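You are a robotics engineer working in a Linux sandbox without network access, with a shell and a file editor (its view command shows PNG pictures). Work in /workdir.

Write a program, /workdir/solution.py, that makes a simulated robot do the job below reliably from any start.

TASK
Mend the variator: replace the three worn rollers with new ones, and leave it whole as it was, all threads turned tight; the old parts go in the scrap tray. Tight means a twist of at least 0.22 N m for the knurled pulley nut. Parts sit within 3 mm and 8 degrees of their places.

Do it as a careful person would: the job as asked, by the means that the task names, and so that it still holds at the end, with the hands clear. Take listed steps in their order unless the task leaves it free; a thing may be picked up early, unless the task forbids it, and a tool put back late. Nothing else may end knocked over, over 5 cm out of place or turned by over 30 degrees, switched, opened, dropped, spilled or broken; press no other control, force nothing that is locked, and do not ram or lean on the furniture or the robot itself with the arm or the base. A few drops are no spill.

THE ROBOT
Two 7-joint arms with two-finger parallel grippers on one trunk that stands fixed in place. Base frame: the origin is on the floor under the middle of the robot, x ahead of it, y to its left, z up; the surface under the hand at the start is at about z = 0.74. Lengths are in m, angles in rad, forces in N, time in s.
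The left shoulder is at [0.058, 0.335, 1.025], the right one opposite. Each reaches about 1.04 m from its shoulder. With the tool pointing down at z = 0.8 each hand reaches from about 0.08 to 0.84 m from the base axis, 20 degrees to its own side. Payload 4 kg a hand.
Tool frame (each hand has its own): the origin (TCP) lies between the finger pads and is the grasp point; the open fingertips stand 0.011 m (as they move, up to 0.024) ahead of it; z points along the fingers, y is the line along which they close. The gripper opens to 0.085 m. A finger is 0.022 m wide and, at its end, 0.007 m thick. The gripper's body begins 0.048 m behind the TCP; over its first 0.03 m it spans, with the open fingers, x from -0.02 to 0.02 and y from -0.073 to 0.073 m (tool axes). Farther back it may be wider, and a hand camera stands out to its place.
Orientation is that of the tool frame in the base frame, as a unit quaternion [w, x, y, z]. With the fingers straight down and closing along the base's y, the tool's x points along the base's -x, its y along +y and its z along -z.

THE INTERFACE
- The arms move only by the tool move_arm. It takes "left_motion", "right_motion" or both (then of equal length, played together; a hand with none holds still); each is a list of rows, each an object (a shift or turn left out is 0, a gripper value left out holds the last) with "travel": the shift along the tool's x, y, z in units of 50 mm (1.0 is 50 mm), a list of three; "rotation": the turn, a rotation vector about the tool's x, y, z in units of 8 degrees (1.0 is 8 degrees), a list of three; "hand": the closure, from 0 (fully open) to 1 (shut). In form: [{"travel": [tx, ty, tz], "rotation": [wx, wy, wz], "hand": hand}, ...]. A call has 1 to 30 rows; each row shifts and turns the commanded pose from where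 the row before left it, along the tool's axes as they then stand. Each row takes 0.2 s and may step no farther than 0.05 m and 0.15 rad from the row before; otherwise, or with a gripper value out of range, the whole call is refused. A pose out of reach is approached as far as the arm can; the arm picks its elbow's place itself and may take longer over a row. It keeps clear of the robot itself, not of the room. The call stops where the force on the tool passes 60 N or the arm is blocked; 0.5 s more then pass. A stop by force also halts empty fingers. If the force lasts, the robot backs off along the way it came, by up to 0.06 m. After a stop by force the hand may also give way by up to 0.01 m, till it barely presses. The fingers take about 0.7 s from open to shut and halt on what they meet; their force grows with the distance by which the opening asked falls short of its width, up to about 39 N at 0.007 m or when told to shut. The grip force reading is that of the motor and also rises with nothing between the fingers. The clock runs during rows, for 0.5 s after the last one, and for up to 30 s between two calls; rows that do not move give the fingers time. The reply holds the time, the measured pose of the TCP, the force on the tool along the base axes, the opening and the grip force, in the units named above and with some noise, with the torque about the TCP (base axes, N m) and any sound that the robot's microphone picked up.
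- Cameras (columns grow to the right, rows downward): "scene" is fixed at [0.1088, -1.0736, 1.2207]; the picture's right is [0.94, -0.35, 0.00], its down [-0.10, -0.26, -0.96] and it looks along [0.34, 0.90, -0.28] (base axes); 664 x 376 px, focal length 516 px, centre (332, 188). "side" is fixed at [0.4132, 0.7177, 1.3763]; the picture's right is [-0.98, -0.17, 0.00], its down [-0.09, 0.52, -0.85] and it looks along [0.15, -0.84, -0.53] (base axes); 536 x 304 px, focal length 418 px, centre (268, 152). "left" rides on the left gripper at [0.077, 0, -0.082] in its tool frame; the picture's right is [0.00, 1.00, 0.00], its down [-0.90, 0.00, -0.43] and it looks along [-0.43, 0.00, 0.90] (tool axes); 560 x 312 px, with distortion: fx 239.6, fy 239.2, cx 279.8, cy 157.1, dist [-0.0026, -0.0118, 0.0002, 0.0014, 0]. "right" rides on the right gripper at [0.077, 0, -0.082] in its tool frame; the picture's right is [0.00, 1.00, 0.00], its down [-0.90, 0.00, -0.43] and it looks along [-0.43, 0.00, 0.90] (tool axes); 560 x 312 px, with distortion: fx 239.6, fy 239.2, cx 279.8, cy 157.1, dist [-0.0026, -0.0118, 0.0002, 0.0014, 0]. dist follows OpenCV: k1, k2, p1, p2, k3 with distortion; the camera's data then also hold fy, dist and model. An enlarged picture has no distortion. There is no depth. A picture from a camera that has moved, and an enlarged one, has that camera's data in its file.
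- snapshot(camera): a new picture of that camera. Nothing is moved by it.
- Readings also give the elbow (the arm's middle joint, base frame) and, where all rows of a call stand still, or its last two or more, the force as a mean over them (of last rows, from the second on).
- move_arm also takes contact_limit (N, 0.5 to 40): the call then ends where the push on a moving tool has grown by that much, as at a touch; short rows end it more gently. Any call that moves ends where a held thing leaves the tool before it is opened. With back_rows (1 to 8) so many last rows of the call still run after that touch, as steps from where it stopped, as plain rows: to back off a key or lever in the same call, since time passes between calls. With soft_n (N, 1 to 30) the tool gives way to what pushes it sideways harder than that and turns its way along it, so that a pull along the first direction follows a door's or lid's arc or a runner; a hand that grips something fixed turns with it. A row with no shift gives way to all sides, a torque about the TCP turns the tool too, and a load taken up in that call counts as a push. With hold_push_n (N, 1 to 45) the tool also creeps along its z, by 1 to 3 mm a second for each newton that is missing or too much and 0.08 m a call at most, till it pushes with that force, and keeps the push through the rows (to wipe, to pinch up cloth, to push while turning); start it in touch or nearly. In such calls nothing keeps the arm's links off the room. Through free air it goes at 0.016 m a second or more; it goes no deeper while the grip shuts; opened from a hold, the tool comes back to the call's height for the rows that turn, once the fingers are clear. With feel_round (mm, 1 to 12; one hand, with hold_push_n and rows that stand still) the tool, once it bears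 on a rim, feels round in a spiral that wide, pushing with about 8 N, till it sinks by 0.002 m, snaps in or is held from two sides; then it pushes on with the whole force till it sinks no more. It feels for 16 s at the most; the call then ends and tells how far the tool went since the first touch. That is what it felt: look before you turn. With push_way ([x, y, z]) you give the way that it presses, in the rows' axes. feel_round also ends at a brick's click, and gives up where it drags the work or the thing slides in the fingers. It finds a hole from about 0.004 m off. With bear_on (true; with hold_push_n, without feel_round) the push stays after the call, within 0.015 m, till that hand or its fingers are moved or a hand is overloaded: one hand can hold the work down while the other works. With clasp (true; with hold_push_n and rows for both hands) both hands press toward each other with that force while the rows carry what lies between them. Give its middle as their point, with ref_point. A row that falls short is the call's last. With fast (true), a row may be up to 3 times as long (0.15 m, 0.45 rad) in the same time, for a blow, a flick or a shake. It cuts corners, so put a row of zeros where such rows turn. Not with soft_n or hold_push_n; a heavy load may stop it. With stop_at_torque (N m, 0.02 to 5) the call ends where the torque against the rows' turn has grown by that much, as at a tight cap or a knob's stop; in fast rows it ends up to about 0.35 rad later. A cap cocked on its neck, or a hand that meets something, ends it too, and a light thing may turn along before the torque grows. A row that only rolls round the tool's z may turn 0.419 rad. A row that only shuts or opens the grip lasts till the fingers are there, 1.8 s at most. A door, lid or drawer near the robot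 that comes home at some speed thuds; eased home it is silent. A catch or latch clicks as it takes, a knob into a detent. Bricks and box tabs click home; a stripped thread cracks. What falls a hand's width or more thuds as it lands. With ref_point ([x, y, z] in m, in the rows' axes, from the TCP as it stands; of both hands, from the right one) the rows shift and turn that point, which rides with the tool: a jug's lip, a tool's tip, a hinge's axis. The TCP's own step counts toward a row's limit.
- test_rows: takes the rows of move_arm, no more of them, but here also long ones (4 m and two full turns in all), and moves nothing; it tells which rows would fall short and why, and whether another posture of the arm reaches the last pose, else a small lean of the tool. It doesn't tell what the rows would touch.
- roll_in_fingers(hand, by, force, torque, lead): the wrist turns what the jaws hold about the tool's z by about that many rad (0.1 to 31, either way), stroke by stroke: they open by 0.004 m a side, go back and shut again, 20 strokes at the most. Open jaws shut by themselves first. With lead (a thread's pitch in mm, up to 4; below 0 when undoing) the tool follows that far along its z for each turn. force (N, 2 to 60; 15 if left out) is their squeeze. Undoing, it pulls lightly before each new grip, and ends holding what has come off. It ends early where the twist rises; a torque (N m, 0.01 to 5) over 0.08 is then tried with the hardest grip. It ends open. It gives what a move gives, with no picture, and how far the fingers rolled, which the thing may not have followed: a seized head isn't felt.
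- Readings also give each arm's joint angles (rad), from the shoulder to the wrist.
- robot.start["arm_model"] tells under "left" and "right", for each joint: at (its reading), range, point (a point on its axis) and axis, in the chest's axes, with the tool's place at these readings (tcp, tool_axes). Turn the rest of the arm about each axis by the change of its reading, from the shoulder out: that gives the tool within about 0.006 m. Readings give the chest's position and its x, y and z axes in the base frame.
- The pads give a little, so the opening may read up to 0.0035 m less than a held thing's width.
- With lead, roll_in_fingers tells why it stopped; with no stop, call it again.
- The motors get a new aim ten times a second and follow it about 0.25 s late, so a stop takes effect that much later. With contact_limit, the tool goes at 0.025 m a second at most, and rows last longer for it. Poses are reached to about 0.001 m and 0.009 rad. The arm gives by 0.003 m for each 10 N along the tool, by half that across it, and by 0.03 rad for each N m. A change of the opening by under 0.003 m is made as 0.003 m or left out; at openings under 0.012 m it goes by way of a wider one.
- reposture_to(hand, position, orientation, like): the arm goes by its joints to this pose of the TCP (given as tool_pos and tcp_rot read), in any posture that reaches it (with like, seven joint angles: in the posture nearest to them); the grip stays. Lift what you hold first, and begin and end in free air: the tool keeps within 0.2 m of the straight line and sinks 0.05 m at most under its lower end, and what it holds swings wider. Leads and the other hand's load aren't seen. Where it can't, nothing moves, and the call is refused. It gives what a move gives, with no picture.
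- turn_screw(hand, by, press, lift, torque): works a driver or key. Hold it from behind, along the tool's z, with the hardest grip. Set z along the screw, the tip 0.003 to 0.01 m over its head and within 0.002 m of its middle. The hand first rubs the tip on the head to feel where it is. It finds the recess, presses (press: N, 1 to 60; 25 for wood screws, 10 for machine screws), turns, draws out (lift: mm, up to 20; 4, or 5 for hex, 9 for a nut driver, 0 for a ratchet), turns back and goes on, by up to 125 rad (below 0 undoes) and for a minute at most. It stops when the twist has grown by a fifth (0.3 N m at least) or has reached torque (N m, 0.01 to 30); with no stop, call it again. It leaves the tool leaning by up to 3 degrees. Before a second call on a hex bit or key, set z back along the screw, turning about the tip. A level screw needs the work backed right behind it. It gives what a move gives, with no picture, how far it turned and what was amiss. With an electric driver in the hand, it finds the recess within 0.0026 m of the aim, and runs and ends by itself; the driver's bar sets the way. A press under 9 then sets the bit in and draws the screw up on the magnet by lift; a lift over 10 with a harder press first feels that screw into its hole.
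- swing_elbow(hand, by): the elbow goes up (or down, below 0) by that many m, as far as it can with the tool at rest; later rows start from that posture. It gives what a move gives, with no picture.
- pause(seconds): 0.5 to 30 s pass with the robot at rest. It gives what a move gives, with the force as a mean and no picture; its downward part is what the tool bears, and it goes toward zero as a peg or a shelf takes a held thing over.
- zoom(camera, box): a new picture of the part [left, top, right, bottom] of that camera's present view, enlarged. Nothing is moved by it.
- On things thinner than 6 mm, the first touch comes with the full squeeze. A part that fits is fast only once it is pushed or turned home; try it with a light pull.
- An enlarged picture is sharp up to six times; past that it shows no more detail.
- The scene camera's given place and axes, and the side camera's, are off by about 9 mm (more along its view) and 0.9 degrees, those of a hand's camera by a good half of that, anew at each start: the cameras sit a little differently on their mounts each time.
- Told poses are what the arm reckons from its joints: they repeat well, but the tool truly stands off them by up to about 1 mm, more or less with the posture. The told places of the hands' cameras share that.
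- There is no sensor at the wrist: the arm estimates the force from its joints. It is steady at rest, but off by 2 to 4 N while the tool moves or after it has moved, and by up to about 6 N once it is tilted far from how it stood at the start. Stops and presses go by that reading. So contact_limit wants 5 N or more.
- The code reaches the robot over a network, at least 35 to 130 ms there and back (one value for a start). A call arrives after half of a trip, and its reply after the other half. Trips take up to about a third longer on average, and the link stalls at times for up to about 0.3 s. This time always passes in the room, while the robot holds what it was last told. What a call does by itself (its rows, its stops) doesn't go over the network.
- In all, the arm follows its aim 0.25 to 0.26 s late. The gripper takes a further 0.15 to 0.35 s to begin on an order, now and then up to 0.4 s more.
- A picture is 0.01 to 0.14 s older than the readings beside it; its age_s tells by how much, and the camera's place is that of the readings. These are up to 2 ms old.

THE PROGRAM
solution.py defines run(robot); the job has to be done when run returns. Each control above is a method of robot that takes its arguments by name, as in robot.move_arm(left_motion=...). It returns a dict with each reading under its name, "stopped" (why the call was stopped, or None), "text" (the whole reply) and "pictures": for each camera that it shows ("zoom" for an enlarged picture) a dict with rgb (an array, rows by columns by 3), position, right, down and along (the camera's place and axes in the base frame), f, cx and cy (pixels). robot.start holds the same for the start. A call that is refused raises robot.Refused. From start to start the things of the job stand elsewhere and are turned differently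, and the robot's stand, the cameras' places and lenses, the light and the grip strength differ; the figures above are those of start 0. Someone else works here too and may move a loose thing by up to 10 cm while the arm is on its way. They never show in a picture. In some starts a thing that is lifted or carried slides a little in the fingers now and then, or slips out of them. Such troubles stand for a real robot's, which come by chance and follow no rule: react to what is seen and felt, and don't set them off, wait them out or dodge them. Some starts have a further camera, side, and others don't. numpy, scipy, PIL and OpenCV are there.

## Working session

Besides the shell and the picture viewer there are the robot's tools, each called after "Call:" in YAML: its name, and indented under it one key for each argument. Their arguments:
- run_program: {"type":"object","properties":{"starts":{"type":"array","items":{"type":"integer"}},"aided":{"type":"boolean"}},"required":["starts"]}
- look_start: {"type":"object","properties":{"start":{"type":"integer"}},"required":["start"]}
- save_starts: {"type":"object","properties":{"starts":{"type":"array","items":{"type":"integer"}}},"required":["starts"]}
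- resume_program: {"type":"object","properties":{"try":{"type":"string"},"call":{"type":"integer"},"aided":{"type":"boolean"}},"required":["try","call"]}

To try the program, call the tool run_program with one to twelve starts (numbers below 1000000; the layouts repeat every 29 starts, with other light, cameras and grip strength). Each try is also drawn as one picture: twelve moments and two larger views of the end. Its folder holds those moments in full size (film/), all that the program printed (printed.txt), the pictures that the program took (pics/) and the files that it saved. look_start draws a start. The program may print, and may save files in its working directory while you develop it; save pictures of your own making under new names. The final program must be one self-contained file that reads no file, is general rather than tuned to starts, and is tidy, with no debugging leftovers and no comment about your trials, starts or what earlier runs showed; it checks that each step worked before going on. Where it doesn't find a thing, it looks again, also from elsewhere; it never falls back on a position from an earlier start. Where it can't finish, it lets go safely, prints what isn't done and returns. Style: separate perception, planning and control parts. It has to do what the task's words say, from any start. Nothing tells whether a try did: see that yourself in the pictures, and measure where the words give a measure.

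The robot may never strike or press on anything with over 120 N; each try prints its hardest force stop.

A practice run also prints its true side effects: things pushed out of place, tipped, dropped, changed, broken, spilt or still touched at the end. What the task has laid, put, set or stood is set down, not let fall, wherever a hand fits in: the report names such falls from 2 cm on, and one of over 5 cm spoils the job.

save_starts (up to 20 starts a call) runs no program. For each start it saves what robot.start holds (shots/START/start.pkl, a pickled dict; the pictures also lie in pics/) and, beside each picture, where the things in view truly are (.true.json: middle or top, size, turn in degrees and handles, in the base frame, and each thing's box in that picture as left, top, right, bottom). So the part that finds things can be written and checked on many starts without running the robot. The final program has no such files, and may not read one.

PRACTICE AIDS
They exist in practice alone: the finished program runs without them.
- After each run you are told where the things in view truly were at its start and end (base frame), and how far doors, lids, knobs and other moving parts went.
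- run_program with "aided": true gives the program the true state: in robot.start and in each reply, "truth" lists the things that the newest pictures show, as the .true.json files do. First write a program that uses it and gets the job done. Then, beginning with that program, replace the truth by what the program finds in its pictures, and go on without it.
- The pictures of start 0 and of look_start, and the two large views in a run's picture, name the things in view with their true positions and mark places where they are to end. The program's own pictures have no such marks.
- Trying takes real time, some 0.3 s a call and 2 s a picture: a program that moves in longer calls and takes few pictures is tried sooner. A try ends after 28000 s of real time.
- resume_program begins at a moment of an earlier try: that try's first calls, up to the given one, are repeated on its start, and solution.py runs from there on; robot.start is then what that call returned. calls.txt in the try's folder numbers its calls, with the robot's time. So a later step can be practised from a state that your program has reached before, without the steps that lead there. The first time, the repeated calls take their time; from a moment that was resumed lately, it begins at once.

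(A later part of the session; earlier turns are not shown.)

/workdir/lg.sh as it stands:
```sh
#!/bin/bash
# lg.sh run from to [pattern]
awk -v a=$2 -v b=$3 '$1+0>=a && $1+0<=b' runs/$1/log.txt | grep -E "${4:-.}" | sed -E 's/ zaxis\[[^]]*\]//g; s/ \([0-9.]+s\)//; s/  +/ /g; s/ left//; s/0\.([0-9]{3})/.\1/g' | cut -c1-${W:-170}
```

```bash
cd /workdir && W=220 ./lg.sh 027_start27 560 800 | head -120; for s in 1 23 74 76; do echo == $s; grep -cE "scoop_up|lay_flat" runs/027_start$s/log.txt; done
```

```text
 560.9 #226 travel P(.4678,-.0239,.8133|y-45.0) at P(.4677,-.0236,.8135|y-45.0) tw3.13/3.07 o.0449 F[-0.4, -0.6, 0.6]
 560.9 #227 locate_again plate:P(.4678,-.0239,.7398|y-24.3) V227 -> P(.4676,-.0235,.7398|y-24.3) TRUE err_mm [-1.4 0.5 0.3] yaw -114.0 tilt 0
 564.4 #229 arrive P(.4676,-.0235,.7933|y-45.0) errs [ 0.6 -0. 0.7] [ 0.1 -0.1 0.3]
 566.7 #230 touch P(.4676,-.0235,.7683|y-45.0) .0030 -> False err_mm [-0.2 0.4 -0.9] F[0.6, -1.6, 1.5]
 568.3 #231 grip plate:P(.4676,-.0235,.7398|y-24.3) G(P(.4676,-.0235,.7683|y-45.0) o.044 w.031) at P(.4672,-.0235,.7693|y-45.2) tw3.14/3.07 o.0296 F[0.2, -1.5, 1.3]
 569.8 #232 seat_plate 
 569.8 #232 lower_on_shaft 0 .0340 .0120
 576.3 #234 DROP plate row 13 variator [.6595 .1595 .7398] [([.477, .116, .748], 180)]
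 579.4 #236 !! TROUBLE travel the plate slipped out of the fingers 
 579.4 #236 recover 
 579.4 #236 rest right
 579.4 #236 find_missing plate
 579.4 #236 two_views [.6595 .1595 .8138] .1175 .0700
 580.3 #237 travel P(.6332,.1673,.9156|y-16.1) at P(.6331,.1674,.9161|y-16.1) tw3.13/3.14 o.0367 F[-0.6, 0.3, 0.1]
 584.0 #239 travel P(.6555,.1324,.9156|y82.1) at P(.6559,.1319,.9150|y82.1) tw4.73/4.90 o.0367 F[1.0, -0.9, 0.9]
 584.0 #240 two_views -> [V238, V240] 
 584.0 #240 match_plate [V238, V240] [.6595 .1595 .8138] .0850 [-.045 -0.03 -.015 0. .015 0.03 ] 
 584.0 #240 search [.6585 .1604 .887 ]
 584.0 #240 inspect [0.62 0.16 .7398] .3400
 592.0 #241 travel P(.4764,.0702,.9196|y-84.1) at P(.4760,.0703,.9206|y-84.0) tw3.17/3.22 o.0367 F[-1.5, -1.9, 0.7]
 592.0 #242 match_plate [V242] [.4716 .1183 .7398] .0500 [0. .025 0.05 .075] -> P(.4767,.1180,.7559|y-179.8) agree 0.97 TRUE err_mm [-0.3 2. 16.4] yaw -69.0 tilt 180
 592.0 #242 spot_plate V242 mask .7398 -> P(.4767,.1180,.7559|y-179.8) 
 592.0 #242 note V242 [plate] tray P(.6978,-.0352,.7398|y88.0) leaflet [.8545 .1799 .7398] nut[.644 .312] wor[ 0.68 -.012] wor[ .721 -.014] wor[ .678 -.057] pla[.477 .118]
 592.0 #242 search -> True 
 592.0 #242 take_loose plate:P(.4767,.1180,.7559|y-179.8)
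 592.0 #242 fetch plate:P(.4767,.1180,.7559|y-179.8)
 592.0 #242 measure plate:P(.4767,.1180,.7559|y-179.8)
 594.3 #243 inspect [.4767 .118 .7533]
 598.1 #244 travel P(.4524,.1306,.8551|y-27.2) at P(.4525,.1312,.8543|y-27.3) tw3.15/3.14 o.0449 F[0.5, -1.4, 0.3]
 598.1 #245 note V245 [] tray P(.6978,-.0352,.7398|y88.0) leaflet [.8545 .1799 .7398] nut[.644 .312] wor[ 0.68 -.012] wor[ .721 -.014] wor[ .678 -.057] pla[.477 .118]
 598.1 #245 two_views [.4767 .118 .7533] .0775
 599.1 #246 travel P(.4524,.1306,.8551|y-27.2) at P(.4526,.1296,.8558|y-27.3) tw3.15/3.14 o.0449 F[0.6, -1.9, 0.7]
 602.8 #248 travel P(.4927,.1402,.8551|y-125.3) at P(.4933,.1409,.8541|y-125.1) tw1.71/1.38 o.0449 F[-0.1, -2.0, 1.1]
 602.8 #249 two_views -> [V247, V249] 
 602.8 #249 match_plate [V247, V249] [.4767 .118 .7559] .0250 [-.024 -.012 0. .012 .024] -> P(.4771,.1163,.7570|y180.0) agree 0.94 TRUE err_mm [ 0.1 0.3 17.5] yaw -69.0 tilt 180
 602.8 #249 locate plate:P(.4767,.1180,.7559|y-179.8) [V247, V249] .7398 -> P(.4771,.1163,.7570|y180.0) TRUE err_mm [ 0.1 0.3 17.5] yaw -69.0 tilt 180
 602.8 #249 take_anyhow plate:P(.4771,.1163,.7570|y180.0)
 602.8 #249 any_grasp plate:P(.4771,.1163,.7570|y180.0) -> G(P(.4267,.0872,.7752|y120.0) o.030 w.003) 
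 602.8 #249 any_grasp plate:P(.4771,.1163,.7570|y180.0) -> G(P(.4922,.0600,.7752|y-165.0) o.030 w.003) 
 602.8 #249 scoop_up plate:P(.4771,.1163,.7570|y180.0) G(P(.4267,.0872,.7752|y120.0) o.030 w.003)
 610.3 #252 swing_over P(.3947,.0687,.8010|y120.0) at P(.3948,.0687,1.0198|y120.2) tw0.84/0.72 o.0299 F[-0.5, -3.9, 0.7]
 616.4 #254 touch P(.4267,.0872,.7752|y120.0) .0030 -> False err_mm [-0.1 -1.1 -1.1] F[-1.2, -3.5, 1.4]
 621.1 #256 grip plate:P(.4861,.1215,.7748|y-150.0) G(P(.4267,.0872,.7752|y120.0) o.030 w.003) at P(.4402,.0949,.8115|y119.8) tw1.35/1.28 o.0061 F[-1.4, -3.4, 2.1]
 621.1 #256 put_aside
 621.1 #256 lay_flat
 621.1 #256 laying_spot plate:P(.0003,.0007,.0645|y-122.2) P(.4402,.0949,.8115|y119.8) -> [[ .372 -.024 .7398], G(P(.3158,-.0391,.7750|y-75.0) o.030 w.003)] 
 622.4 #257 >> move_arm ['stopped in row 4 (left hand): the held thing the tool; the commanded pose is now the measured one']
 634.2 #260 swing_over P(.3300,-.0353,.8125|y-75.0) at P(.3296,-.0349,1.0200|y-75.2) tw3.99/3.82 o.0367 F[-0.6, -3.9, 0.8]
 639.3 #262 touch P(.3300,-.0353,.8095|y-75.0) .0025 -> False err_mm [ 0.1 -1.1 -0.2] F[-0.3, -3.8, 2.3]
 645.3 #265 look_in_channels 
 645.3 #265 two_views [.6595 .1595 .8012] .0700 .0700
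 651.8 #266 travel P(.6446,.1365,.9030|y57.5) at P(.6449,.1364,.9015|y57.5) tw4.77/4.47 o.0299 F[0.9, -1.5, -0.1]
 654.8 #268 travel P(.6332,.1673,.9030|y-16.1) at P(.6336,.1669,.9030|y-16.0) tw3.59/3.15 o.0299 F[-0.7, -2.0, 1.8]
 654.8 #269 two_views -> [V267, V269] 
 654.8 #269 slot_contents [V267, V269] P(.6595,.1595,.7398|y-0.2) -> [new roller, sound roller, new roller, sound roller, new roller, sound roller] 
 654.8 #269 take_loose plate:P(.3720,-.0240,.7398|y0.0)
 654.8 #269 fetch plate:P(.3720,-.0240,.7398|y0.0)
 654.8 #269 measure plate:P(.3720,-.0240,.7398|y0.0)
 656.2 #270 inspect [ .372 -.024 .7424]
 658.8 #271 travel P(.3470,-.0127,.8442|y-24.0) at P(.3459,-.0114,.8453|y-24.1) tw4.28/3.59 o.0449 F[-0.6, -1.2, 0.4]
 658.8 #272 note V272 [] tray P(.6978,-.0352,.7398|y88.0) leaflet [.8545 .1799 .7398] nut[.644 .312] wor[ 0.68 -.012] wor[ .721 -.014] wor[ .678 -.057] pla[ .372 -.024]
 658.8 #272 two_views [ .372 -.024 .7424] .0775
 661.1 #273 travel P(.3471,-.0355,.8442|y25.1) at P(.3472,-.0355,.8442|y24.8) tw5.00/4.48 o.0449 F[-0.5, -0.7, 2.2]
 663.9 #275 travel P(.3540,-.0033,.8442|y-48.6) at P(.3539,-.0029,.8439|y-48.6) tw3.91/3.14 o.0449 F[0.2, -1.4, 1.3]
 663.9 #276 two_views -> [V274, V276] 
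 663.9 #276 match_plate [V276, V274] [ .372 -.024 .7398] .0250 [-.024 -.012 0. .012 .024] 
 663.9 #276 locate plate:P(.3720,-.0240,.7398|y0.0) [V274, V276] .7398 
 663.9 #276 !! TROUBLE measure the plate is not where it was 
 663.9 #276 recover 
 669.0 #278 swing_over P(.3539,-.0029,.8439|y-48.5) at P(.3538,-.0029,1.0199|y-48.7) tw3.44/3.14 o.0449 F[-0.4, -0.6, 0.5]
 669.0 #278 rest right
 669.0 #278 find_missing plate
 669.0 #278 two_views [.6595 .1595 .8138] .1175 .0700
 671.5 #279 travel P(.6324,.1557,.9156|y8.4) at P(.6319,.1562,.9138|y8.4) tw3.77/3.58 o.0449 F[-0.4, -0.8, 0.4]
 675.1 #281 travel P(.6595,.1869,.9156|y-89.7) at P(.6593,.1871,.9161|y-89.8) tw2.13/1.81 o.0449 F[0.0, -0.6, -0.1]
 675.1 #282 two_views -> [V280, V282] 
 675.1 #282 match_plate [V280, V282] [.6595 .1595 .8138] .0850 [-.045 -0.03 -.015 0. .015 0.03 ] 
 675.1 #282 search [.4397 .0944 .9259]
 675.1 #282 inspect [0.46 0.08 .7398] .3400
 678.4 #283 travel P(.4619,.0690,.9865|y-81.2) at P(.4618,.0676,.9858|y-80.8) tw2.68/2.32 o.0449 F[0.1, -1.4, -1.0]
 678.4 #284 match_plate [V284] [.436 .0936 .7398] .0500 [0. .025 0.05 .075] -> P(.4370,.0930,.7561|y179.8) agree 1.00 TRUE err_mm [-1. -0. 16.6] yaw -68.0 tilt 180
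 678.4 #284 spot_plate V284 mask .7398 -> P(.4370,.0930,.7561|y179.8) 
 678.4 #284 note V284 [plate] tray P(.6978,-.0352,.7398|y88.0) leaflet [.8545 .1799 .7398] nut[.644 .312] wor[ .685 -.006] wor[ .721 -.014] wor[ .678 -.057] pla[.437 .093]
 678.4 #284 search -> True 
 678.4 #284 take_loose plate:P(.4370,.0930,.7561|y179.8)
 678.4 #284 fetch plate:P(.4370,.0930,.7561|y179.8)
 678.4 #284 measure plate:P(.4370,.0930,.7561|y179.8)
 678.4 #284 inspect [.437 .093 .7534]
 680.9 #285 travel P(.4222,.1160,.8552|y-56.8) at P(.4215,.1162,.8547|y-57.2) tw3.13/2.68 o.0449 F[-0.4, -1.4, 0.5]
 680.9 #286 note V286 [] tray P(.6978,-.0352,.7398|y88.0) leaflet [.8545 .1799 .7398] nut[.644 .312] wor[ .685 -.006] wor[ .721 -.014] wor[ .678 -.057] pla[.437 .093]
 680.9 #286 two_views [.437 .093 .7534] .0775
 682.6 #287 travel P(.4140,.1078,.8552|y-32.3) at P(.4148,.1080,.8553|y-32.0) tw3.50/3.14 o.0449 F[0.5, -0.2, 1.1]
 685.4 #289 travel P(.4447,.1193,.8552|y-105.9) at P(.4447,.1193,.8555|y-106.3) tw2.39/1.79 o.0449 F[-0.2, -0.6, 0.6]
 685.4 #290 two_views -> [V288, V290] 
 685.4 #290 match_plate [V290, V288] [.437 .093 .7561] .0250 [-.024 -.012 0. .012 .024] -> P(.4374,.0924,.7569|y-179.9) agree 0.96 TRUE err_mm [-0.6 -0.6 17.4] yaw -68.0 tilt 180
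 685.4 #290 locate plate:P(.4370,.0930,.7561|y179.8) [V288, V290] .7398 -> P(.4374,.0924,.7569|y-179.9) TRUE err_mm [-0.6 -0.6 17.4] yaw -68.0 tilt 180
 685.4 #290 take_anyhow plate:P(.4374,.0924,.7569|y-179.9)
 685.4 #290 any_grasp plate:P(.4374,.0924,.7569|y-179.9) -> G(P(.3870,.0633,.7750|y120.0) o.030 w.003) 
 685.4 #290 any_grasp plate:P(.4374,.0924,.7569|y-179.9) -> G(P(.4525,.0362,.7750|y-165.0) o.030 w.003) 
 685.4 #290 scoop_up plate:P(.4374,.0924,.7569|y-179.9) G(P(.3870,.0633,.7750|y120.0) o.030 w.003)
 694.4 #293 swing_over P(.3550,.0449,.8008|y120.0) at P(.3552,.0447,1.0199|y120.2) tw0.93/0.76 o.0299 F[-0.4, -2.9, 1.9]
 700.5 #295 touch P(.3870,.0633,.7750|y120.0) .0030 -> False err_mm [1. 0.6 0.1] F[-1.5, -4.3, 1.7]
 705.2 #297 >> move_arm ['stopped in row 3 (left hand): the held thing the tool; the commanded pose is now the measured one']
 705.2 #297 grip plate:P(.4464,.0976,.7748|y-150.0) G(P(.3870,.0633,.7750|y120.0) o.030 w.003) at P(.4006,.0698,.8131|y119.9) tw1.38/1.26 o.0000 F[-0.5, -3.1, 2.2]
 705.2 #297 put_aside
 705.2 #297 lay_flat
 705.2 #297 laying_spot plate:P(.0013,-.0007,.0658|y152.7) P(.4006,.0698,.8131|y119.9) -> [[.516 .312 .7398], G(P(.4869,.2616,.7750|y-30.0) o.030 w.003)] 
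 716.4 #299 swing_over P(.4943,.2744,.8125|y-30.0) at P(.4943,.2745,1.0200|y-30.1) tw3.83/3.85 o.0000 F[-1.1, -3.6, 2.0]
 721.5 #301 touch P(.4943,.2744,.8095|y-30.0) .0025 -> False err_mm [ 0.5 -0.8 0.3] F[-1.1, -2.4, 1.6]
 727.8 #304 look_in_channels 
 727.8 #304 two_views [.6595 .1595 .8012] .0700 .0700
 732.5 #305 travel P(.6446,.1365,.9030|y57.5) at P(.6448,.1359,.9013|y57.5) tw4.50/4.47 o.0299 F[-0.1, -0.2, 0.3]
 736.2 #307 travel P(.6388,.1775,.9030|y-40.7) at P(.6384,.1775,.9027|y-40.6) tw2.91/2.69 o.0299 F[-0.8, -1.6, 1.2]
 736.2 #308 two_views -> [V306, V308] 
 736.2 #308 slot_contents [V306, V308] P(.6595,.1595,.7398|y-0.2) -> [new roller, sound roller, new roller, sound roller, new roller, sound roller] 
 736.2 #308 take_loose plate:P(.5160,.3120,.7398|y0.0)
 736.2 #308 fetch plate:P(.5160,.3120,.7398|y0.0)
 736.2 #308 measure plate:P(.5160,.3120,.7398|y0.0)
 737.6 #309 inspect [.516 .312 .7424]
 739.6 #310 travel P(.4917,.3247,.8442|y-27.3) at P(.4915,.3254,.8452|y-27.5) tw2.99/2.69 o.0449 F[-0.8, -0.9, 0.8]
== 1
2
== 23
0
== 74
0
== 76
0
```

View /workdir/runs/027_start27/film.png

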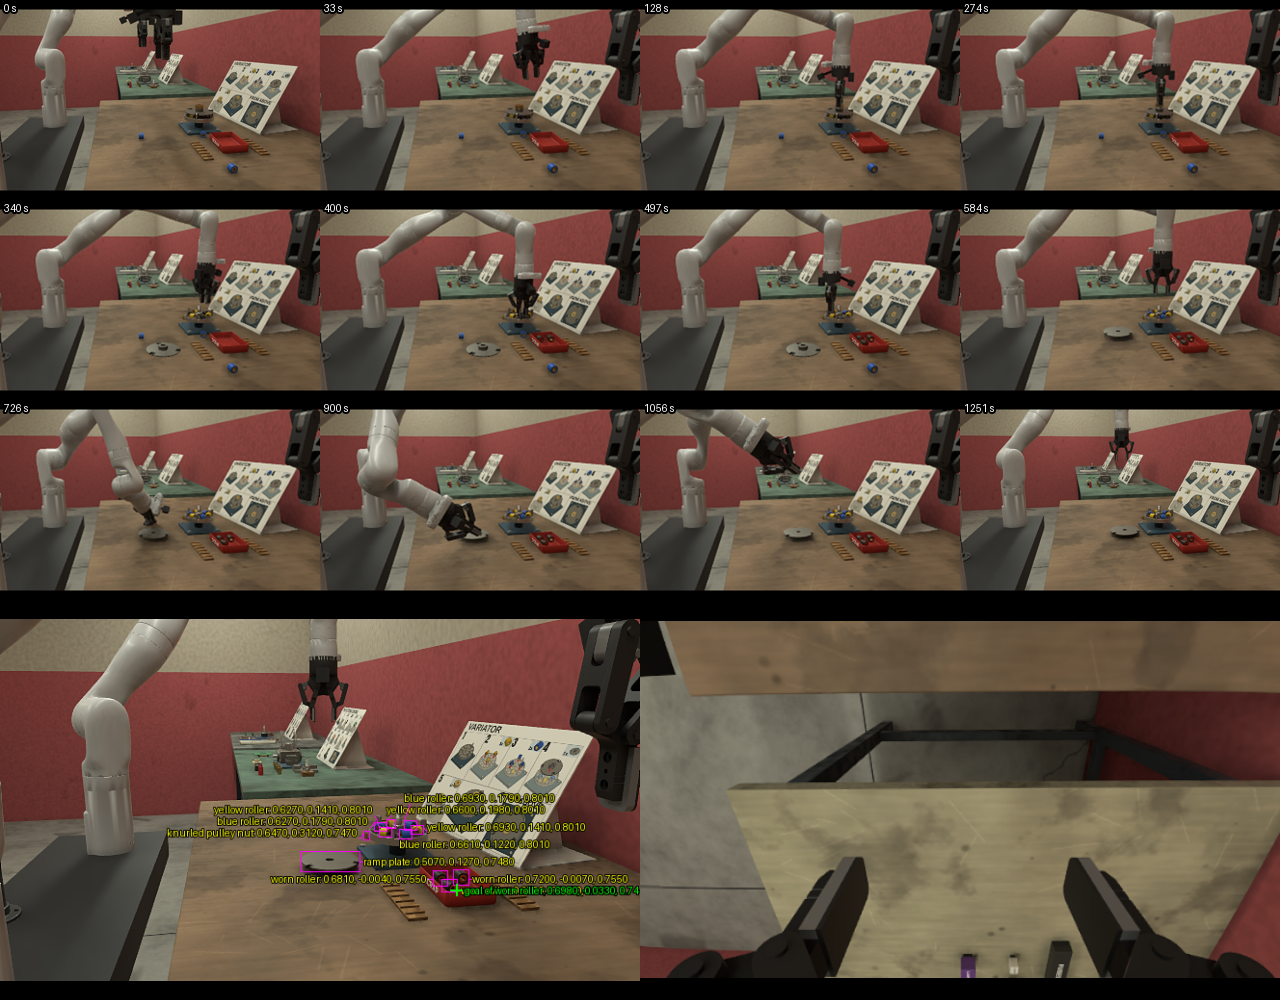

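```bash
cd /workdir && W=250 ./lg.sh 027_start27 560 1300 "scoop_up|grip |>>|TROUBLE|touch|locate plate" | head -70; echo; W=250 ./lg.sh 027_start1 300 1300 "DROP|scoop_up|grip plate|>>|TROUBLE|locate plate|lay_flat|swing" | head -50
```

```text
 566.7 #230 touch P(.4676,-.0235,.7683|y-45.0) .0030 -> False err_mm [-0.2 0.4 -0.9] F[0.6, -1.6, 1.5]
 568.3 #231 grip plate:P(.4676,-.0235,.7398|y-24.3) G(P(.4676,-.0235,.7683|y-45.0) o.044 w.031) at P(.4672,-.0235,.7693|y-45.2) tw3.14/3.07 o.0296 F[0.2, -1.5, 1.3]
 579.4 #236 !! TROUBLE travel the plate slipped out of the fingers 
 602.8 #249 locate plate:P(.4767,.1180,.7559|y-179.8) [V247, V249] .7398 -> P(.4771,.1163,.7570|y180.0) TRUE err_mm [ 0.1 0.3 17.5] yaw -69.0 tilt 180
 602.8 #249 scoop_up plate:P(.4771,.1163,.7570|y180.0) G(P(.4267,.0872,.7752|y120.0) o.030 w.003)
 616.4 #254 touch P(.4267,.0872,.7752|y120.0) .0030 -> False err_mm [-0.1 -1.1 -1.1] F[-1.2, -3.5, 1.4]
 621.1 #256 grip plate:P(.4861,.1215,.7748|y-150.0) G(P(.4267,.0872,.7752|y120.0) o.030 w.003) at P(.4402,.0949,.8115|y119.8) tw1.35/1.28 o.0061 F[-1.4, -3.4, 2.1]
 622.4 #257 >> move_arm ['stopped in row 4 (left hand): the held thing the tool; the commanded pose is now the measured one']
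 639.3 #262 touch P(.3300,-.0353,.8095|y-75.0) .0025 -> False err_mm [ 0.1 -1.1 -0.2] F[-0.3, -3.8, 2.3]
 663.9 #276 locate plate:P(.3720,-.0240,.7398|y0.0) [V274, V276] .7398 
 663.9 #276 !! TROUBLE measure the plate is not where it was 
 685.4 #290 locate plate:P(.4370,.0930,.7561|y179.8) [V288, V290] .7398 -> P(.4374,.0924,.7569|y-179.9) TRUE err_mm [-0.6 -0.6 17.4] yaw -68.0 tilt 180
 685.4 #290 scoop_up plate:P(.4374,.0924,.7569|y-179.9) G(P(.3870,.0633,.7750|y120.0) o.030 w.003)
 700.5 #295 touch P(.3870,.0633,.7750|y120.0) .0030 -> False err_mm [1. 0.6 0.1] F[-1.5, -4.3, 1.7]
 705.2 #297 >> move_arm ['stopped in row 3 (left hand): the held thing the tool; the commanded pose is now the measured one']
 705.2 #297 grip plate:P(.4464,.0976,.7748|y-150.0) G(P(.3870,.0633,.7750|y120.0) o.030 w.003) at P(.4006,.0698,.8131|y119.9) tw1.38/1.26 o.0000 F[-0.5, -3.1, 2.2]
 721.5 #301 touch P(.4943,.2744,.8095|y-30.0) .0025 -> False err_mm [ 0.5 -0.8 0.3] F[-1.1, -2.4, 1.6]
 744.1 #315 locate plate:P(.5160,.3120,.7398|y0.0) [V313, V315] .7398 
 744.1 #315 !! TROUBLE measure the plate is not where it was 
 767.3 #331 locate plate:P(.4566,.0993,.7549|y-179.9) [V329, V331] .7398 -> P(.4565,.1032,.7564|y176.6) TRUE err_mm [-0.5 0.2 16.9] yaw -66.0 tilt 180
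 767.3 #331 scoop_up plate:P(.4565,.1032,.7564|y176.6) G(P(.4061,.0741,.7744|y120.0) o.030 w.003)
 785.1 #336 touch P(.4061,.0741,.7744|y120.0) .0030 -> False err_mm [-0.6 -0.3 0.2] F[-0.3, -3.8, 3.0]
 789.6 #338 grip plate:P(.4655,.1084,.7748|y-150.0) G(P(.4061,.0741,.7744|y120.0) o.030 w.003) at P(.4184,.0815,.8125|y119.8) tw1.37/1.26 o.0061 F[-0.6, -3.3, 1.8]
 790.7 #339 >> move_arm ['stopped in row 4 (left hand): the held thing the tool; the commanded pose is now the measured one']
 807.2 #344 touch P(.4260,-.0833,.8095|y-75.0) .0025 -> False err_mm [1.1 0.3 0.8] F[-0.3, -3.1, 2.0]
 841.9 #366 locate plate:P(.4680,-.0720,.7398|y0.0) [V364, V366] .7398 
 841.9 #366 !! TROUBLE measure the plate is not where it was 
 863.6 #379 locate plate:P(.4431,.0896,.7563|y179.9) [V377, V379] .7398 -> P(.4428,.0898,.7569|y-179.8) TRUE err_mm [-0.2 -0.2 17.4] yaw -61.0 tilt 180
 863.6 #379 scoop_up plate:P(.4428,.0898,.7569|y-179.8) G(P(.3924,.0607,.7752|y120.0) o.030 w.003)
 882.6 #384 touch P(.3924,.0607,.7752|y120.0) .0030 -> False err_mm [0.3 1.2 0.9] F[-1.0, -2.8, 2.6]
 886.9 #386 grip plate:P(.4518,.0950,.7748|y-150.0) G(P(.3924,.0607,.7752|y120.0) o.030 w.003) at P(.4047,.0683,.8121|y119.8) tw1.36/1.24 o.0000 F[-0.9, -3.8, 2.2]
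 903.2 #390 touch P(.4260,-.0993,.8095|y-75.0) .0025 -> False err_mm [ 0.4 -0.4 0.4] F[-0.8, -3.4, 2.0]
 926.3 #404 locate plate:P(.4680,-.0880,.7398|y0.0) [V402, V404] .7398 
 926.3 #404 !! TROUBLE measure the plate is not where it was 
 949.0 #418 locate plate:P(.4535,.1003,.7536|y179.6) [V416, V418] .7398 -> P(.4540,.0962,.7570|y-180.0) TRUE err_mm [-0. 0.2 17.5] yaw -59.0 tilt 180
 949.0 #418 scoop_up plate:P(.4540,.0962,.7570|y-180.0) G(P(.4036,.0671,.7751|y120.0) o.030 w.003)
 965.8 #423 touch P(.4036,.0671,.7751|y120.0) .0030 -> False err_mm [-0.6 -0.4 -0.1] F[-0.1, -2.8, 2.5]
 970.3 #425 grip plate:P(.4630,.1014,.7748|y-150.0) G(P(.4036,.0671,.7751|y120.0) o.030 w.003) at P(.4167,.0747,.8125|y119.7) tw1.35/1.25 o.0061 F[-1.0, -4.0, 1.4]
 971.3 #426 >> move_arm ['stopped in row 3 (left hand): the held thing the tool; the commanded pose is now the measured one']
 987.7 #431 touch P(.4260,-.0833,.8095|y-75.0) .0025 -> False err_mm [ 0. -0. -0.1] F[-0.9, -3.8, 1.1]
1005.3 #441 locate plate:P(.4680,-.0720,.7398|y0.0) [V439, V441] .7398 
1005.3 #441 !! TROUBLE measure the plate is not where it was 
1022.3 #453 locate plate:P(.4674,.1023,.7560|y180.0) [V451, V453] .7398 -> P(.4666,.1019,.7570|y179.3) TRUE err_mm [-0.4 -0.1 17.5] yaw -59.0 tilt 180
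1022.3 #453 scoop_up plate:P(.4666,.1019,.7570|y179.3) G(P(.4161,.0728,.7750|y120.0) o.030 w.003)
1040.5 #458 touch P(.4161,.0728,.7750|y120.0) .0030 -> False err_mm [-0.2 0.4 -0.3] F[-2.3, -3.3, 2.1]
1045.0 #460 grip plate:P(.4756,.1071,.7748|y-150.0) G(P(.4161,.0728,.7750|y120.0) o.030 w.003) at P(.4297,.0805,.8128|y120.1) tw1.34/1.25 o.0000 F[-0.6, -2.7, 2.0]
1061.5 #464 touch P(.4260,-.0833,.8095|y-75.0) .0025 -> False err_mm [ 0.1 -0.8 0.3] F[-1.1, -4.1, 2.2]
1085.3 #478 locate plate:P(.4680,-.0720,.7398|y0.0) [V476, V478] .7398 
1085.3 #478 !! TROUBLE measure the plate is not where it was 
1114.5 #495 locate plate:P(.4774,.1106,.7562|y179.3) [V493, V495] .7398 -> P(.4764,.1091,.7569|y-179.5) TRUE err_mm [-0.6 0.1 17.4] yaw -56.0 tilt 180
1114.5 #495 scoop_up plate:P(.4764,.1091,.7569|y-179.5) G(P(.4260,.0800,.7750|y120.0) o.030 w.003)
1132.7 #500 touch P(.4260,.0800,.7750|y120.0) .0030 -> False err_mm [0.1 0.7 1. ] F[-0.4, -4.9, 2.1]
1137.0 #502 grip plate:P(.4854,.1144,.7748|y-150.0) G(P(.4260,.0800,.7750|y120.0) o.030 w.003) at P(.4388,.0873,.8129|y119.9) tw1.32/1.25 o.0000 F[-1.2, -3.2, 1.1]
1153.5 #506 touch P(.4260,-.0673,.8095|y-75.0) .0025 -> False err_mm [-0.1 -0.4 0.1] F[-0.3, -3.7, 3.2]
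1171.3 #516 locate plate:P(.4680,-.0560,.7398|y0.0) [V514, V516] .7398 
1171.3 #516 !! TROUBLE measure the plate is not where it was 
1188.8 #528 locate plate:P(.4950,.1218,.7560|y-179.9) [V526, V528] .7398 -> P(.4944,.1193,.7569|y-180.0) TRUE err_mm [-0.6 0.3 17.4] yaw -57.0 tilt 180
1188.8 #528 scoop_up plate:P(.4944,.1193,.7569|y-180.0) G(P(.4532,.0781,.7751|y135.0) o.030 w.003)
1206.9 #533 touch P(.4532,.0781,.7751|y135.0) .0030 -> False err_mm [0.5 1. 1.1] F[-1.7, -3.5, 0.9]
1211.2 #535 grip plate:P(.5018,.1266,.7748|y-135.0) G(P(.4532,.0781,.7751|y135.0) o.030 w.003) at P(.4643,.0882,.8125|y135.4) tw1.20/1.07 o.0000 F[-1.5, -3.5, 1.1]
1227.8 #539 touch P(.4260,-.0673,.8095|y-75.0) .0025 -> False err_mm [0.1 0.3 0.2] F[-1.2, -2.6, 1.3]
1245.5 #549 locate plate:P(.4680,-.0560,.7398|y0.0) [V547, V549] .7398 
1245.5 #549 !! TROUBLE measure the plate is not where it was 

 327.3 #80 DROP plate row 2 variator [.6098 0.11 .7398] [([.482, .098, .748], 0)]
 330.3 #82 !! TROUBLE travel the plate slipped out of the fingers 
 546.3 #217 locate plate:P(.4810,.0984,.7381|y-15.2) [V215, V217] .7398 -> P(.4811,.0976,.7402|y-15.2) TRUE err_mm [-0.9 -0.4 0.7] yaw -105.0 tilt 0
 563.4 #226 DROP plate row 8 variator [.6098 0.11 .7398] [([.432, .098, .748], 180)]
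 566.7 #228 !! TROUBLE travel the plate slipped out of the fingers 
 588.9 #241 locate plate:P(.4253,.0900,.7479|y-179.0) [V239, V241] .7398 -> P(.4325,.0979,.7574|y178.5) TRUE err_mm [ 0.5 -0.1 17.9] yaw -98.0 tilt 180
 588.9 #241 scoop_up plate:P(.4325,.0979,.7574|y178.5) G(P(.3820,.0688,.7756|y120.0) o.030 w.003)
 603.2 #244 swing_over P(.3501,.0504,.8014|y120.0) at P(.3497,.0500,1.0201|y120.3) tw0.94/0.77 o.0300 F[-2.3, 0.2, -2.6]
 614.1 #248 lay_flat
 627.0 #250 swing_over P(.3780,-.0833,.8125|y-75.0) at P(.3779,-.0827,1.0196|y-75.2) tw3.84/3.72 o.0032 F[-1.1, -1.8, -5.0]
 656.1 #266 locate plate:P(.4200,-.0720,.7398|y0.0) [V264, V266] .7398 -> P(.4367,-.0681,.7401|y-10.1) TRUE err_mm [0.7 0.9 0.6] yaw 140.0 tilt 0
 671.8 #274 DROP plate row 12 variator [.6098 0.11 .7398] [([.503, .052, .757], 9)]
 675.1 #276 !! TROUBLE travel the plate slipped out of the fingers 
 696.1 #289 locate plate:P(.5005,.0470,.7436|y-8.5) [V287, V289] .7398 -> P(.5043,.0523,.7487|y-8.0) TRUE err_mm [1.3 0.3 0.2] yaw 142.0 tilt 9
 828.1 #333 >> roll_in_fingers ['fingers rolled: 15.882', 'strokes: 6']
 905.9 #339 >> roll_in_fingers ['fingers rolled: 15.882', 'strokes: 6']
 951.6 #346 >> roll_in_fingers ['fingers rolled: 6.039', 'strokes: 4', 'stopped: the twist at the wrist rose to the torque asked for']
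```

```bash
cd /workdir && cat src/a_geom.py; ls runs/027_start27; ls runs/027_start27/film; grep -n "" runs/027_start27/calls.txt | sed -n '250,262p' | cut -c1-250
```

```text
"""Mend the variator: take off nut and ramp plate, swap the worn rollers for new ones, close it up tight.

The file has five parts: geometry, perception, planning, control and the job itself.
Lengths are in metres, angles in radians, forces in newtons.
"""
from collections import Counter
from contextlib import suppress
from dataclasses import dataclass, replace
from functools import lru_cache
from itertools import product

import cv2
import numpy as np
from scipy import ndimage
from scipy.spatial.transform import Rotation

# ======================================================================================
# Geometry: the shapes of the parts and of the hand
# ======================================================================================

BENCH_Z = 0.74

# The variator. Its frame lies in the middle of its foot, with x toward a guide post.
FOOT_HALF, FOOT_TOP = 0.070, 0.009
BOLT_AT, BOLT_R, BOLT_TOP = 0.0596, 0.0051, 0.014
RIM_R, RIM_INNER_R, RIM_BOTTOM, RIM_TOP = 0.0623, 0.0583, 0.044, 0.0597
WALL_INNER, WALL_OUTER, WALL_TOP = 0.0097, 0.0127, 0.059
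BOSS_R, BOSS_TOP = 0.013, 0.074
SHAFT_R, STUD_R, STUD_TOP = 0.008, 0.005, 0.1035
POST_AT, POST_TOP = 0.055, 0.083
POST_ANGLES = np.radians([0, 120, 240])
SLOT_ANGLES = np.radians([30, 90, 150, 210, 270, 330])
SLOT_AT, SLOT_Z = 0.038, 0.0614

# The ramp plate and the nut. Their frames lie in the middle of their undersides.
PLATE_R, PLATE_TOP = 0.0575, 0.003
SLIDE_FROM, SLIDE_TO, SLIDE_HALF, SLIDE_TOP = 0.0444, 0.058, 0.0076, 0.0053
HUB_R, BORE_R, HUB_TOP = 0.0157, 0.0085, 0.017
NUT_R, NUT_HOLE_R, NUT_TOP = 0.0168, 0.00635, 0.014
NUT_SEAT = BOSS_TOP + HUB_TOP
THREAD_PITCH, THREAD_LENGTH = 0.00125, 0.008

# A roller's frame lies in its middle, with z along its axis.
ROLLER_R, ROLLER_HALF, CORE_R = 0.0115, 0.009, 0.0073
TRAY_HALF, TRAY_TOP, TRAY_FLOOR = np.array([0.065, 0.045]), 0.028, 0.004
CRADLE_TOP = 0.010
LEAFLET_SLOPE = np.radians(57)

FULL_OPENING = 0.085
UP = np.array([0.0, 0.0, 1.0])
FINGERS_DOWN = np.diag([-1.0, 1.0, -1.0])


class Trouble(Exception):
    """A step did not work."""


def rotation(vector):
    return cv2.Rodrigues(np.array(vector, float))[0]


def rotation_vector(matrix):
    return Rotation.from_matrix(matrix).as_rotvec()


def unit(vector):
    return vector / np.linalg.norm(vector, axis=-1, keepdims=True)


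def heading(angle):
    return np.array([np.cos(angle), np.sin(angle), 0.0])


def bearing(vector):
    return np.arctan2(vector[1], vector[0])


def wrapped(angle, period=2 * np.pi):
    return (angle + period / 2) % period - period / 2


def apart(a, b):
    """Horizontal distance."""
    return np.linalg.norm((np.asarray(a)[..., :2] - np.asarray(b)[..., :2]), axis=-1)


def attitude(yaw):
    """The tool pointing down, turned by yaw."""
    return rotation(yaw * UP) @ FINGERS_DOWN


def tilt_and_yaw(matrix):
    """Splits a tool attitude into the shortest tilt from straight down and a yaw."""
    axis = np.cross(-UP, matrix[:, 2])
    size = np.linalg.norm(axis)
    tilt = axis * (np.arctan2(size, -matrix[2, 2]) / size) if size > 1e-9 else axis
    return tilt, bearing(-(rotation(-tilt) @ matrix)[:, 0])


class Pose:
    """A place p and an attitude R."""

    def __init__(self, p=(0, 0, 0), R=None):
        self.p = np.array(p, float)
        self.R = np.eye(3) if R is None else R

    @classmethod
    def upright(cls, p, yaw=0.0):
        return cls(p, rotation(yaw * UP))

    @property
    def yaw(self):
        return bearing(self.R[:, 0])

    @property
    def tilt(self):
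        """The angle of z from the vertical, either way up."""
        return np.arccos(min(1.0, abs(self.R[2, 2])))

    def __call__(self, points):
        return np.asarray(points, float) @ self.R.T + self.p

    def __matmul__(self, other):
        return Pose(self(other.p), self.R @ other.R)

    def local(self, points):
        return (np.asarray(points, float) - self.p) @ self.R

    def inverse(self):
        return Pose(-self.p @ self.R, self.R.T)

    def shifted(self, shift):
        return Pose(self.p + shift, self.R)

    def nudged(self, step, axes=np.eye(3)):
        """Shifted by step[:3] and turned by step[3:], both taken along the given axes."""
        return Pose(self.p + axes @ step[:3], rotation(axes @ step[3:]) @ self.R)


@dataclass
class Solid:
    """A box, or with is_round a cylinder about its z."""
    pose: Pose
    half: np.ndarray
    is_round: bool = False

    @classmethod
    def box(cls, low, high):
        low, high = np.array(low, float), np.array(high, float)
        return cls(Pose((low + high) / 2), abs(high - low) / 2)

    @classmethod
    def drum(cls, radius, bottom, top):
        return cls(Pose((bottom + top) / 2 * UP), np.array([radius, radius, (top - bottom) / 2]), True)

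    def at(self, frame):
        return Solid(frame @ self.pose, self.half, self.is_round)

    def gap(self, points):
        """Distance from the surface, below zero inside."""
        q = abs(self.pose.local(points))
        if self.is_round:
            q = np.stack([np.hypot(q[:, 0], q[:, 1]), q[:, 2]], 1) - self.half[1:]
        else:
            q = q - self.half

    def corners(self, margin=0.0):
        if self.is_round:
            shape = [heading(a) + z * UP for z in (-1, 1) for a in np.arange(32) * np.pi / 16]
        else:
            shape = list(product((-1, 1), repeat=3))
        return self.pose(np.array(shape) * (self.half + margin))

    def skin(self, spacing):
        """Points spread over the surface."""
        if self.is_round:
            return self.corners()
        sides = [np.linspace(-1, 1, int(2 * h / spacing) + 2) for h in self.half]
        grid = np.array(list(product(*sides)))
        return self.pose(grid[abs(grid).max(1) > 0.999] * self.half)


def placed(solids, frame):
    return [solid.at(frame) for solid in solids]


ROLLER_SOLID = Solid.drum(ROLLER_R, -ROLLER_HALF, ROLLER_HALF)
TRAY_SOLID = Solid.box([*-TRAY_HALF, 0], [*TRAY_HALF, TRAY_TOP])
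TRAY_WALLS = [Solid.box([*(s * (TRAY_HALF - 0.004) * w - TRAY_HALF * (1 - w)), 0],
                        [*(s * TRAY_HALF * w + TRAY_HALF * (1 - w)), TRAY_TOP])
              for s in (-1, 1) for w in np.eye(2)]
PART_SOLIDS = {
    "new roller": [ROLLER_SOLID],
    "worn roller": [ROLLER_SOLID],
    "nut": [Solid.drum(NUT_R, 0, NUT_TOP)],
    "plate": [Solid.drum(PLATE_R + 0.001, 0, SLIDE_TOP), Solid.drum(HUB_R, 0, HUB_TOP)],
}
FLAT_KINDS = ("plate", "nut")
WIDTH = {"new roller": 2 * ROLLER_HALF, "worn roller": 2 * ROLLER_HALF, "nut": 2 * NUT_R, "plate": 2 * HUB_R}
SIZE = {"new roller": 0.015, "worn roller": 0.015, "nut": NUT_R, "plate": PLATE_R}
VARIATOR_SOLIDS = [
    Solid.box([-FOOT_HALF, -FOOT_HALF, 0], [FOOT_HALF, FOOT_HALF, FOOT_TOP]),
    Solid.drum(0.02, 0, RIM_BOTTOM),
    Solid.drum(RIM_R, RIM_BOTTOM, RIM_TOP),
    Solid.drum(BOSS_R, RIM_TOP, BOSS_TOP),
    Solid.drum(SHAFT_R, BOSS_TOP, STUD_TOP),
    *[Solid.drum(0.006, 0, BOLT_TOP).at(Pose([x * BOLT_AT, y * BOLT_AT, 0])) for x, y in product((-1, 1), repeat=2)],
    *[Solid.box([POST_AT - 0.005, -0.0035, RIM_TOP], [POST_AT + 0.006, 0.0035, POST_TOP]).at(Pose.upright([0, 0, 0], a))
      for a in POST_ANGLES],
]
ROBOT_SOLIDS = [
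    Solid.drum(0.045, BENCH_Z, 1.6).at(Pose([-0.06, 0, 0])),
    *[solid.at(Pose([0.06, y, 0])) for y in (-0.335, 0.335)
      for solid in (Solid.drum(0.06, BENCH_Z, 0.9), Solid.drum(0.075, 0.9, 1.15))],
]


def fingertip(opening):
    """How far the fingertips stand ahead of the TCP: the fingers swing on links."""
    return np.sqrt(0.057 ** 2 - (opening / 2 - 0.0055) ** 2) - 0.0326


def finger_solids(opening):
    """Pads, their backs, knuckles, links and palm, in the tool frame."""
    tip, y = fingertip(opening), opening / 2
    solids = [Solid.box([-0.02, -0.043, -0.08], [0.02, 0.043, -0.048])]
    for s in (-1, 1):
        solids += [Solid.box([-0.011, s * y, tip - 0.038], [0.011, s * (y + 0.0075), tip]),
                   Solid.box([-0.0075, s * (y + 0.0075), tip - 0.04], [0.0075, s * (y + 0.0135), tip - 0.005]),
                   Solid.box([-0.015, s * y, tip - 0.058], [0.015, s * (y + 0.031), tip - 0.038]),
                   Solid.box([-0.02, s * min(y, 0.02), -0.056], [0.02, s * (y + 0.018), tip - 0.058]),
                   Solid.box([-0.014, s * 0.02, -0.056], [0.014, s * min(y + 0.041, 0.075), tip - 0.058]),
                   Solid.box([-0.014, s * 0.02, -0.098], [0.014, s * max(0.068, y + 0.031), -0.056])]
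    return solids


@lru_cache(maxsize=None)
def hand_points(opening):
    """Points on the whole hand, with its camera and wrist, in the tool frame."""
    rest = [Solid.box([-0.06, -0.018, -0.127], [-0.037, 0.018, -0.087]),
            Solid.box([0.069, -0.014, -0.124], [0.104, 0.014, -0.089]),
            Solid.box([0.04, -0.045, -0.175], [0.078, 0.045, -0.145]),
            Solid.drum(0.038, -0.11, -0.08), Solid.drum(0.046, -0.2, -0.145)]
    return np.vstack([s.skin(0.007 if s.pose.p[2] > -0.03 else 0.012) for s in finger_solids(opening) + rest])


@dataclass(eq=False)
class Part:
    """A loose part: a key of PART_SOLIDS and where it is."""
    kind: str
    pose: Pose

    @property
    def solids(self):
        return placed(PART_SOLIDS[self.kind], self.pose)

    @property
    def middle(self):
        return self.solids[0].pose.p

    @property
    def points(self):
        return np.vstack([solid.corners() for solid in self.solids])


calls.txt
film
film.png
log.txt
map.png
pics
printed.txt
solution.py
views.pkl
00_0s.png
01_33s.png
02_128s.png
03_274s.png
04_340s.png
05_400s.png
06_497s.png
07_584s.png
08_726s.png
09_900s.png
10_1056s.png
11_1251s.png
250:250 605.4 s move_arm
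251:251 607.2 s move_arm
252:252 610.3 s reposture_to
253:253 612.9 s move_arm
254:254 616.4 s move_arm
255:255 619.4 s move_arm
256:256 621.1 s move_arm
257:257 622.4 s move_arm
258:258 623.4 s pause
259:259 625.0 s move_arm
260:260 634.2 s reposture_to
261:261 636.5 s move_arm
262:262 639.3 s move_arm
```

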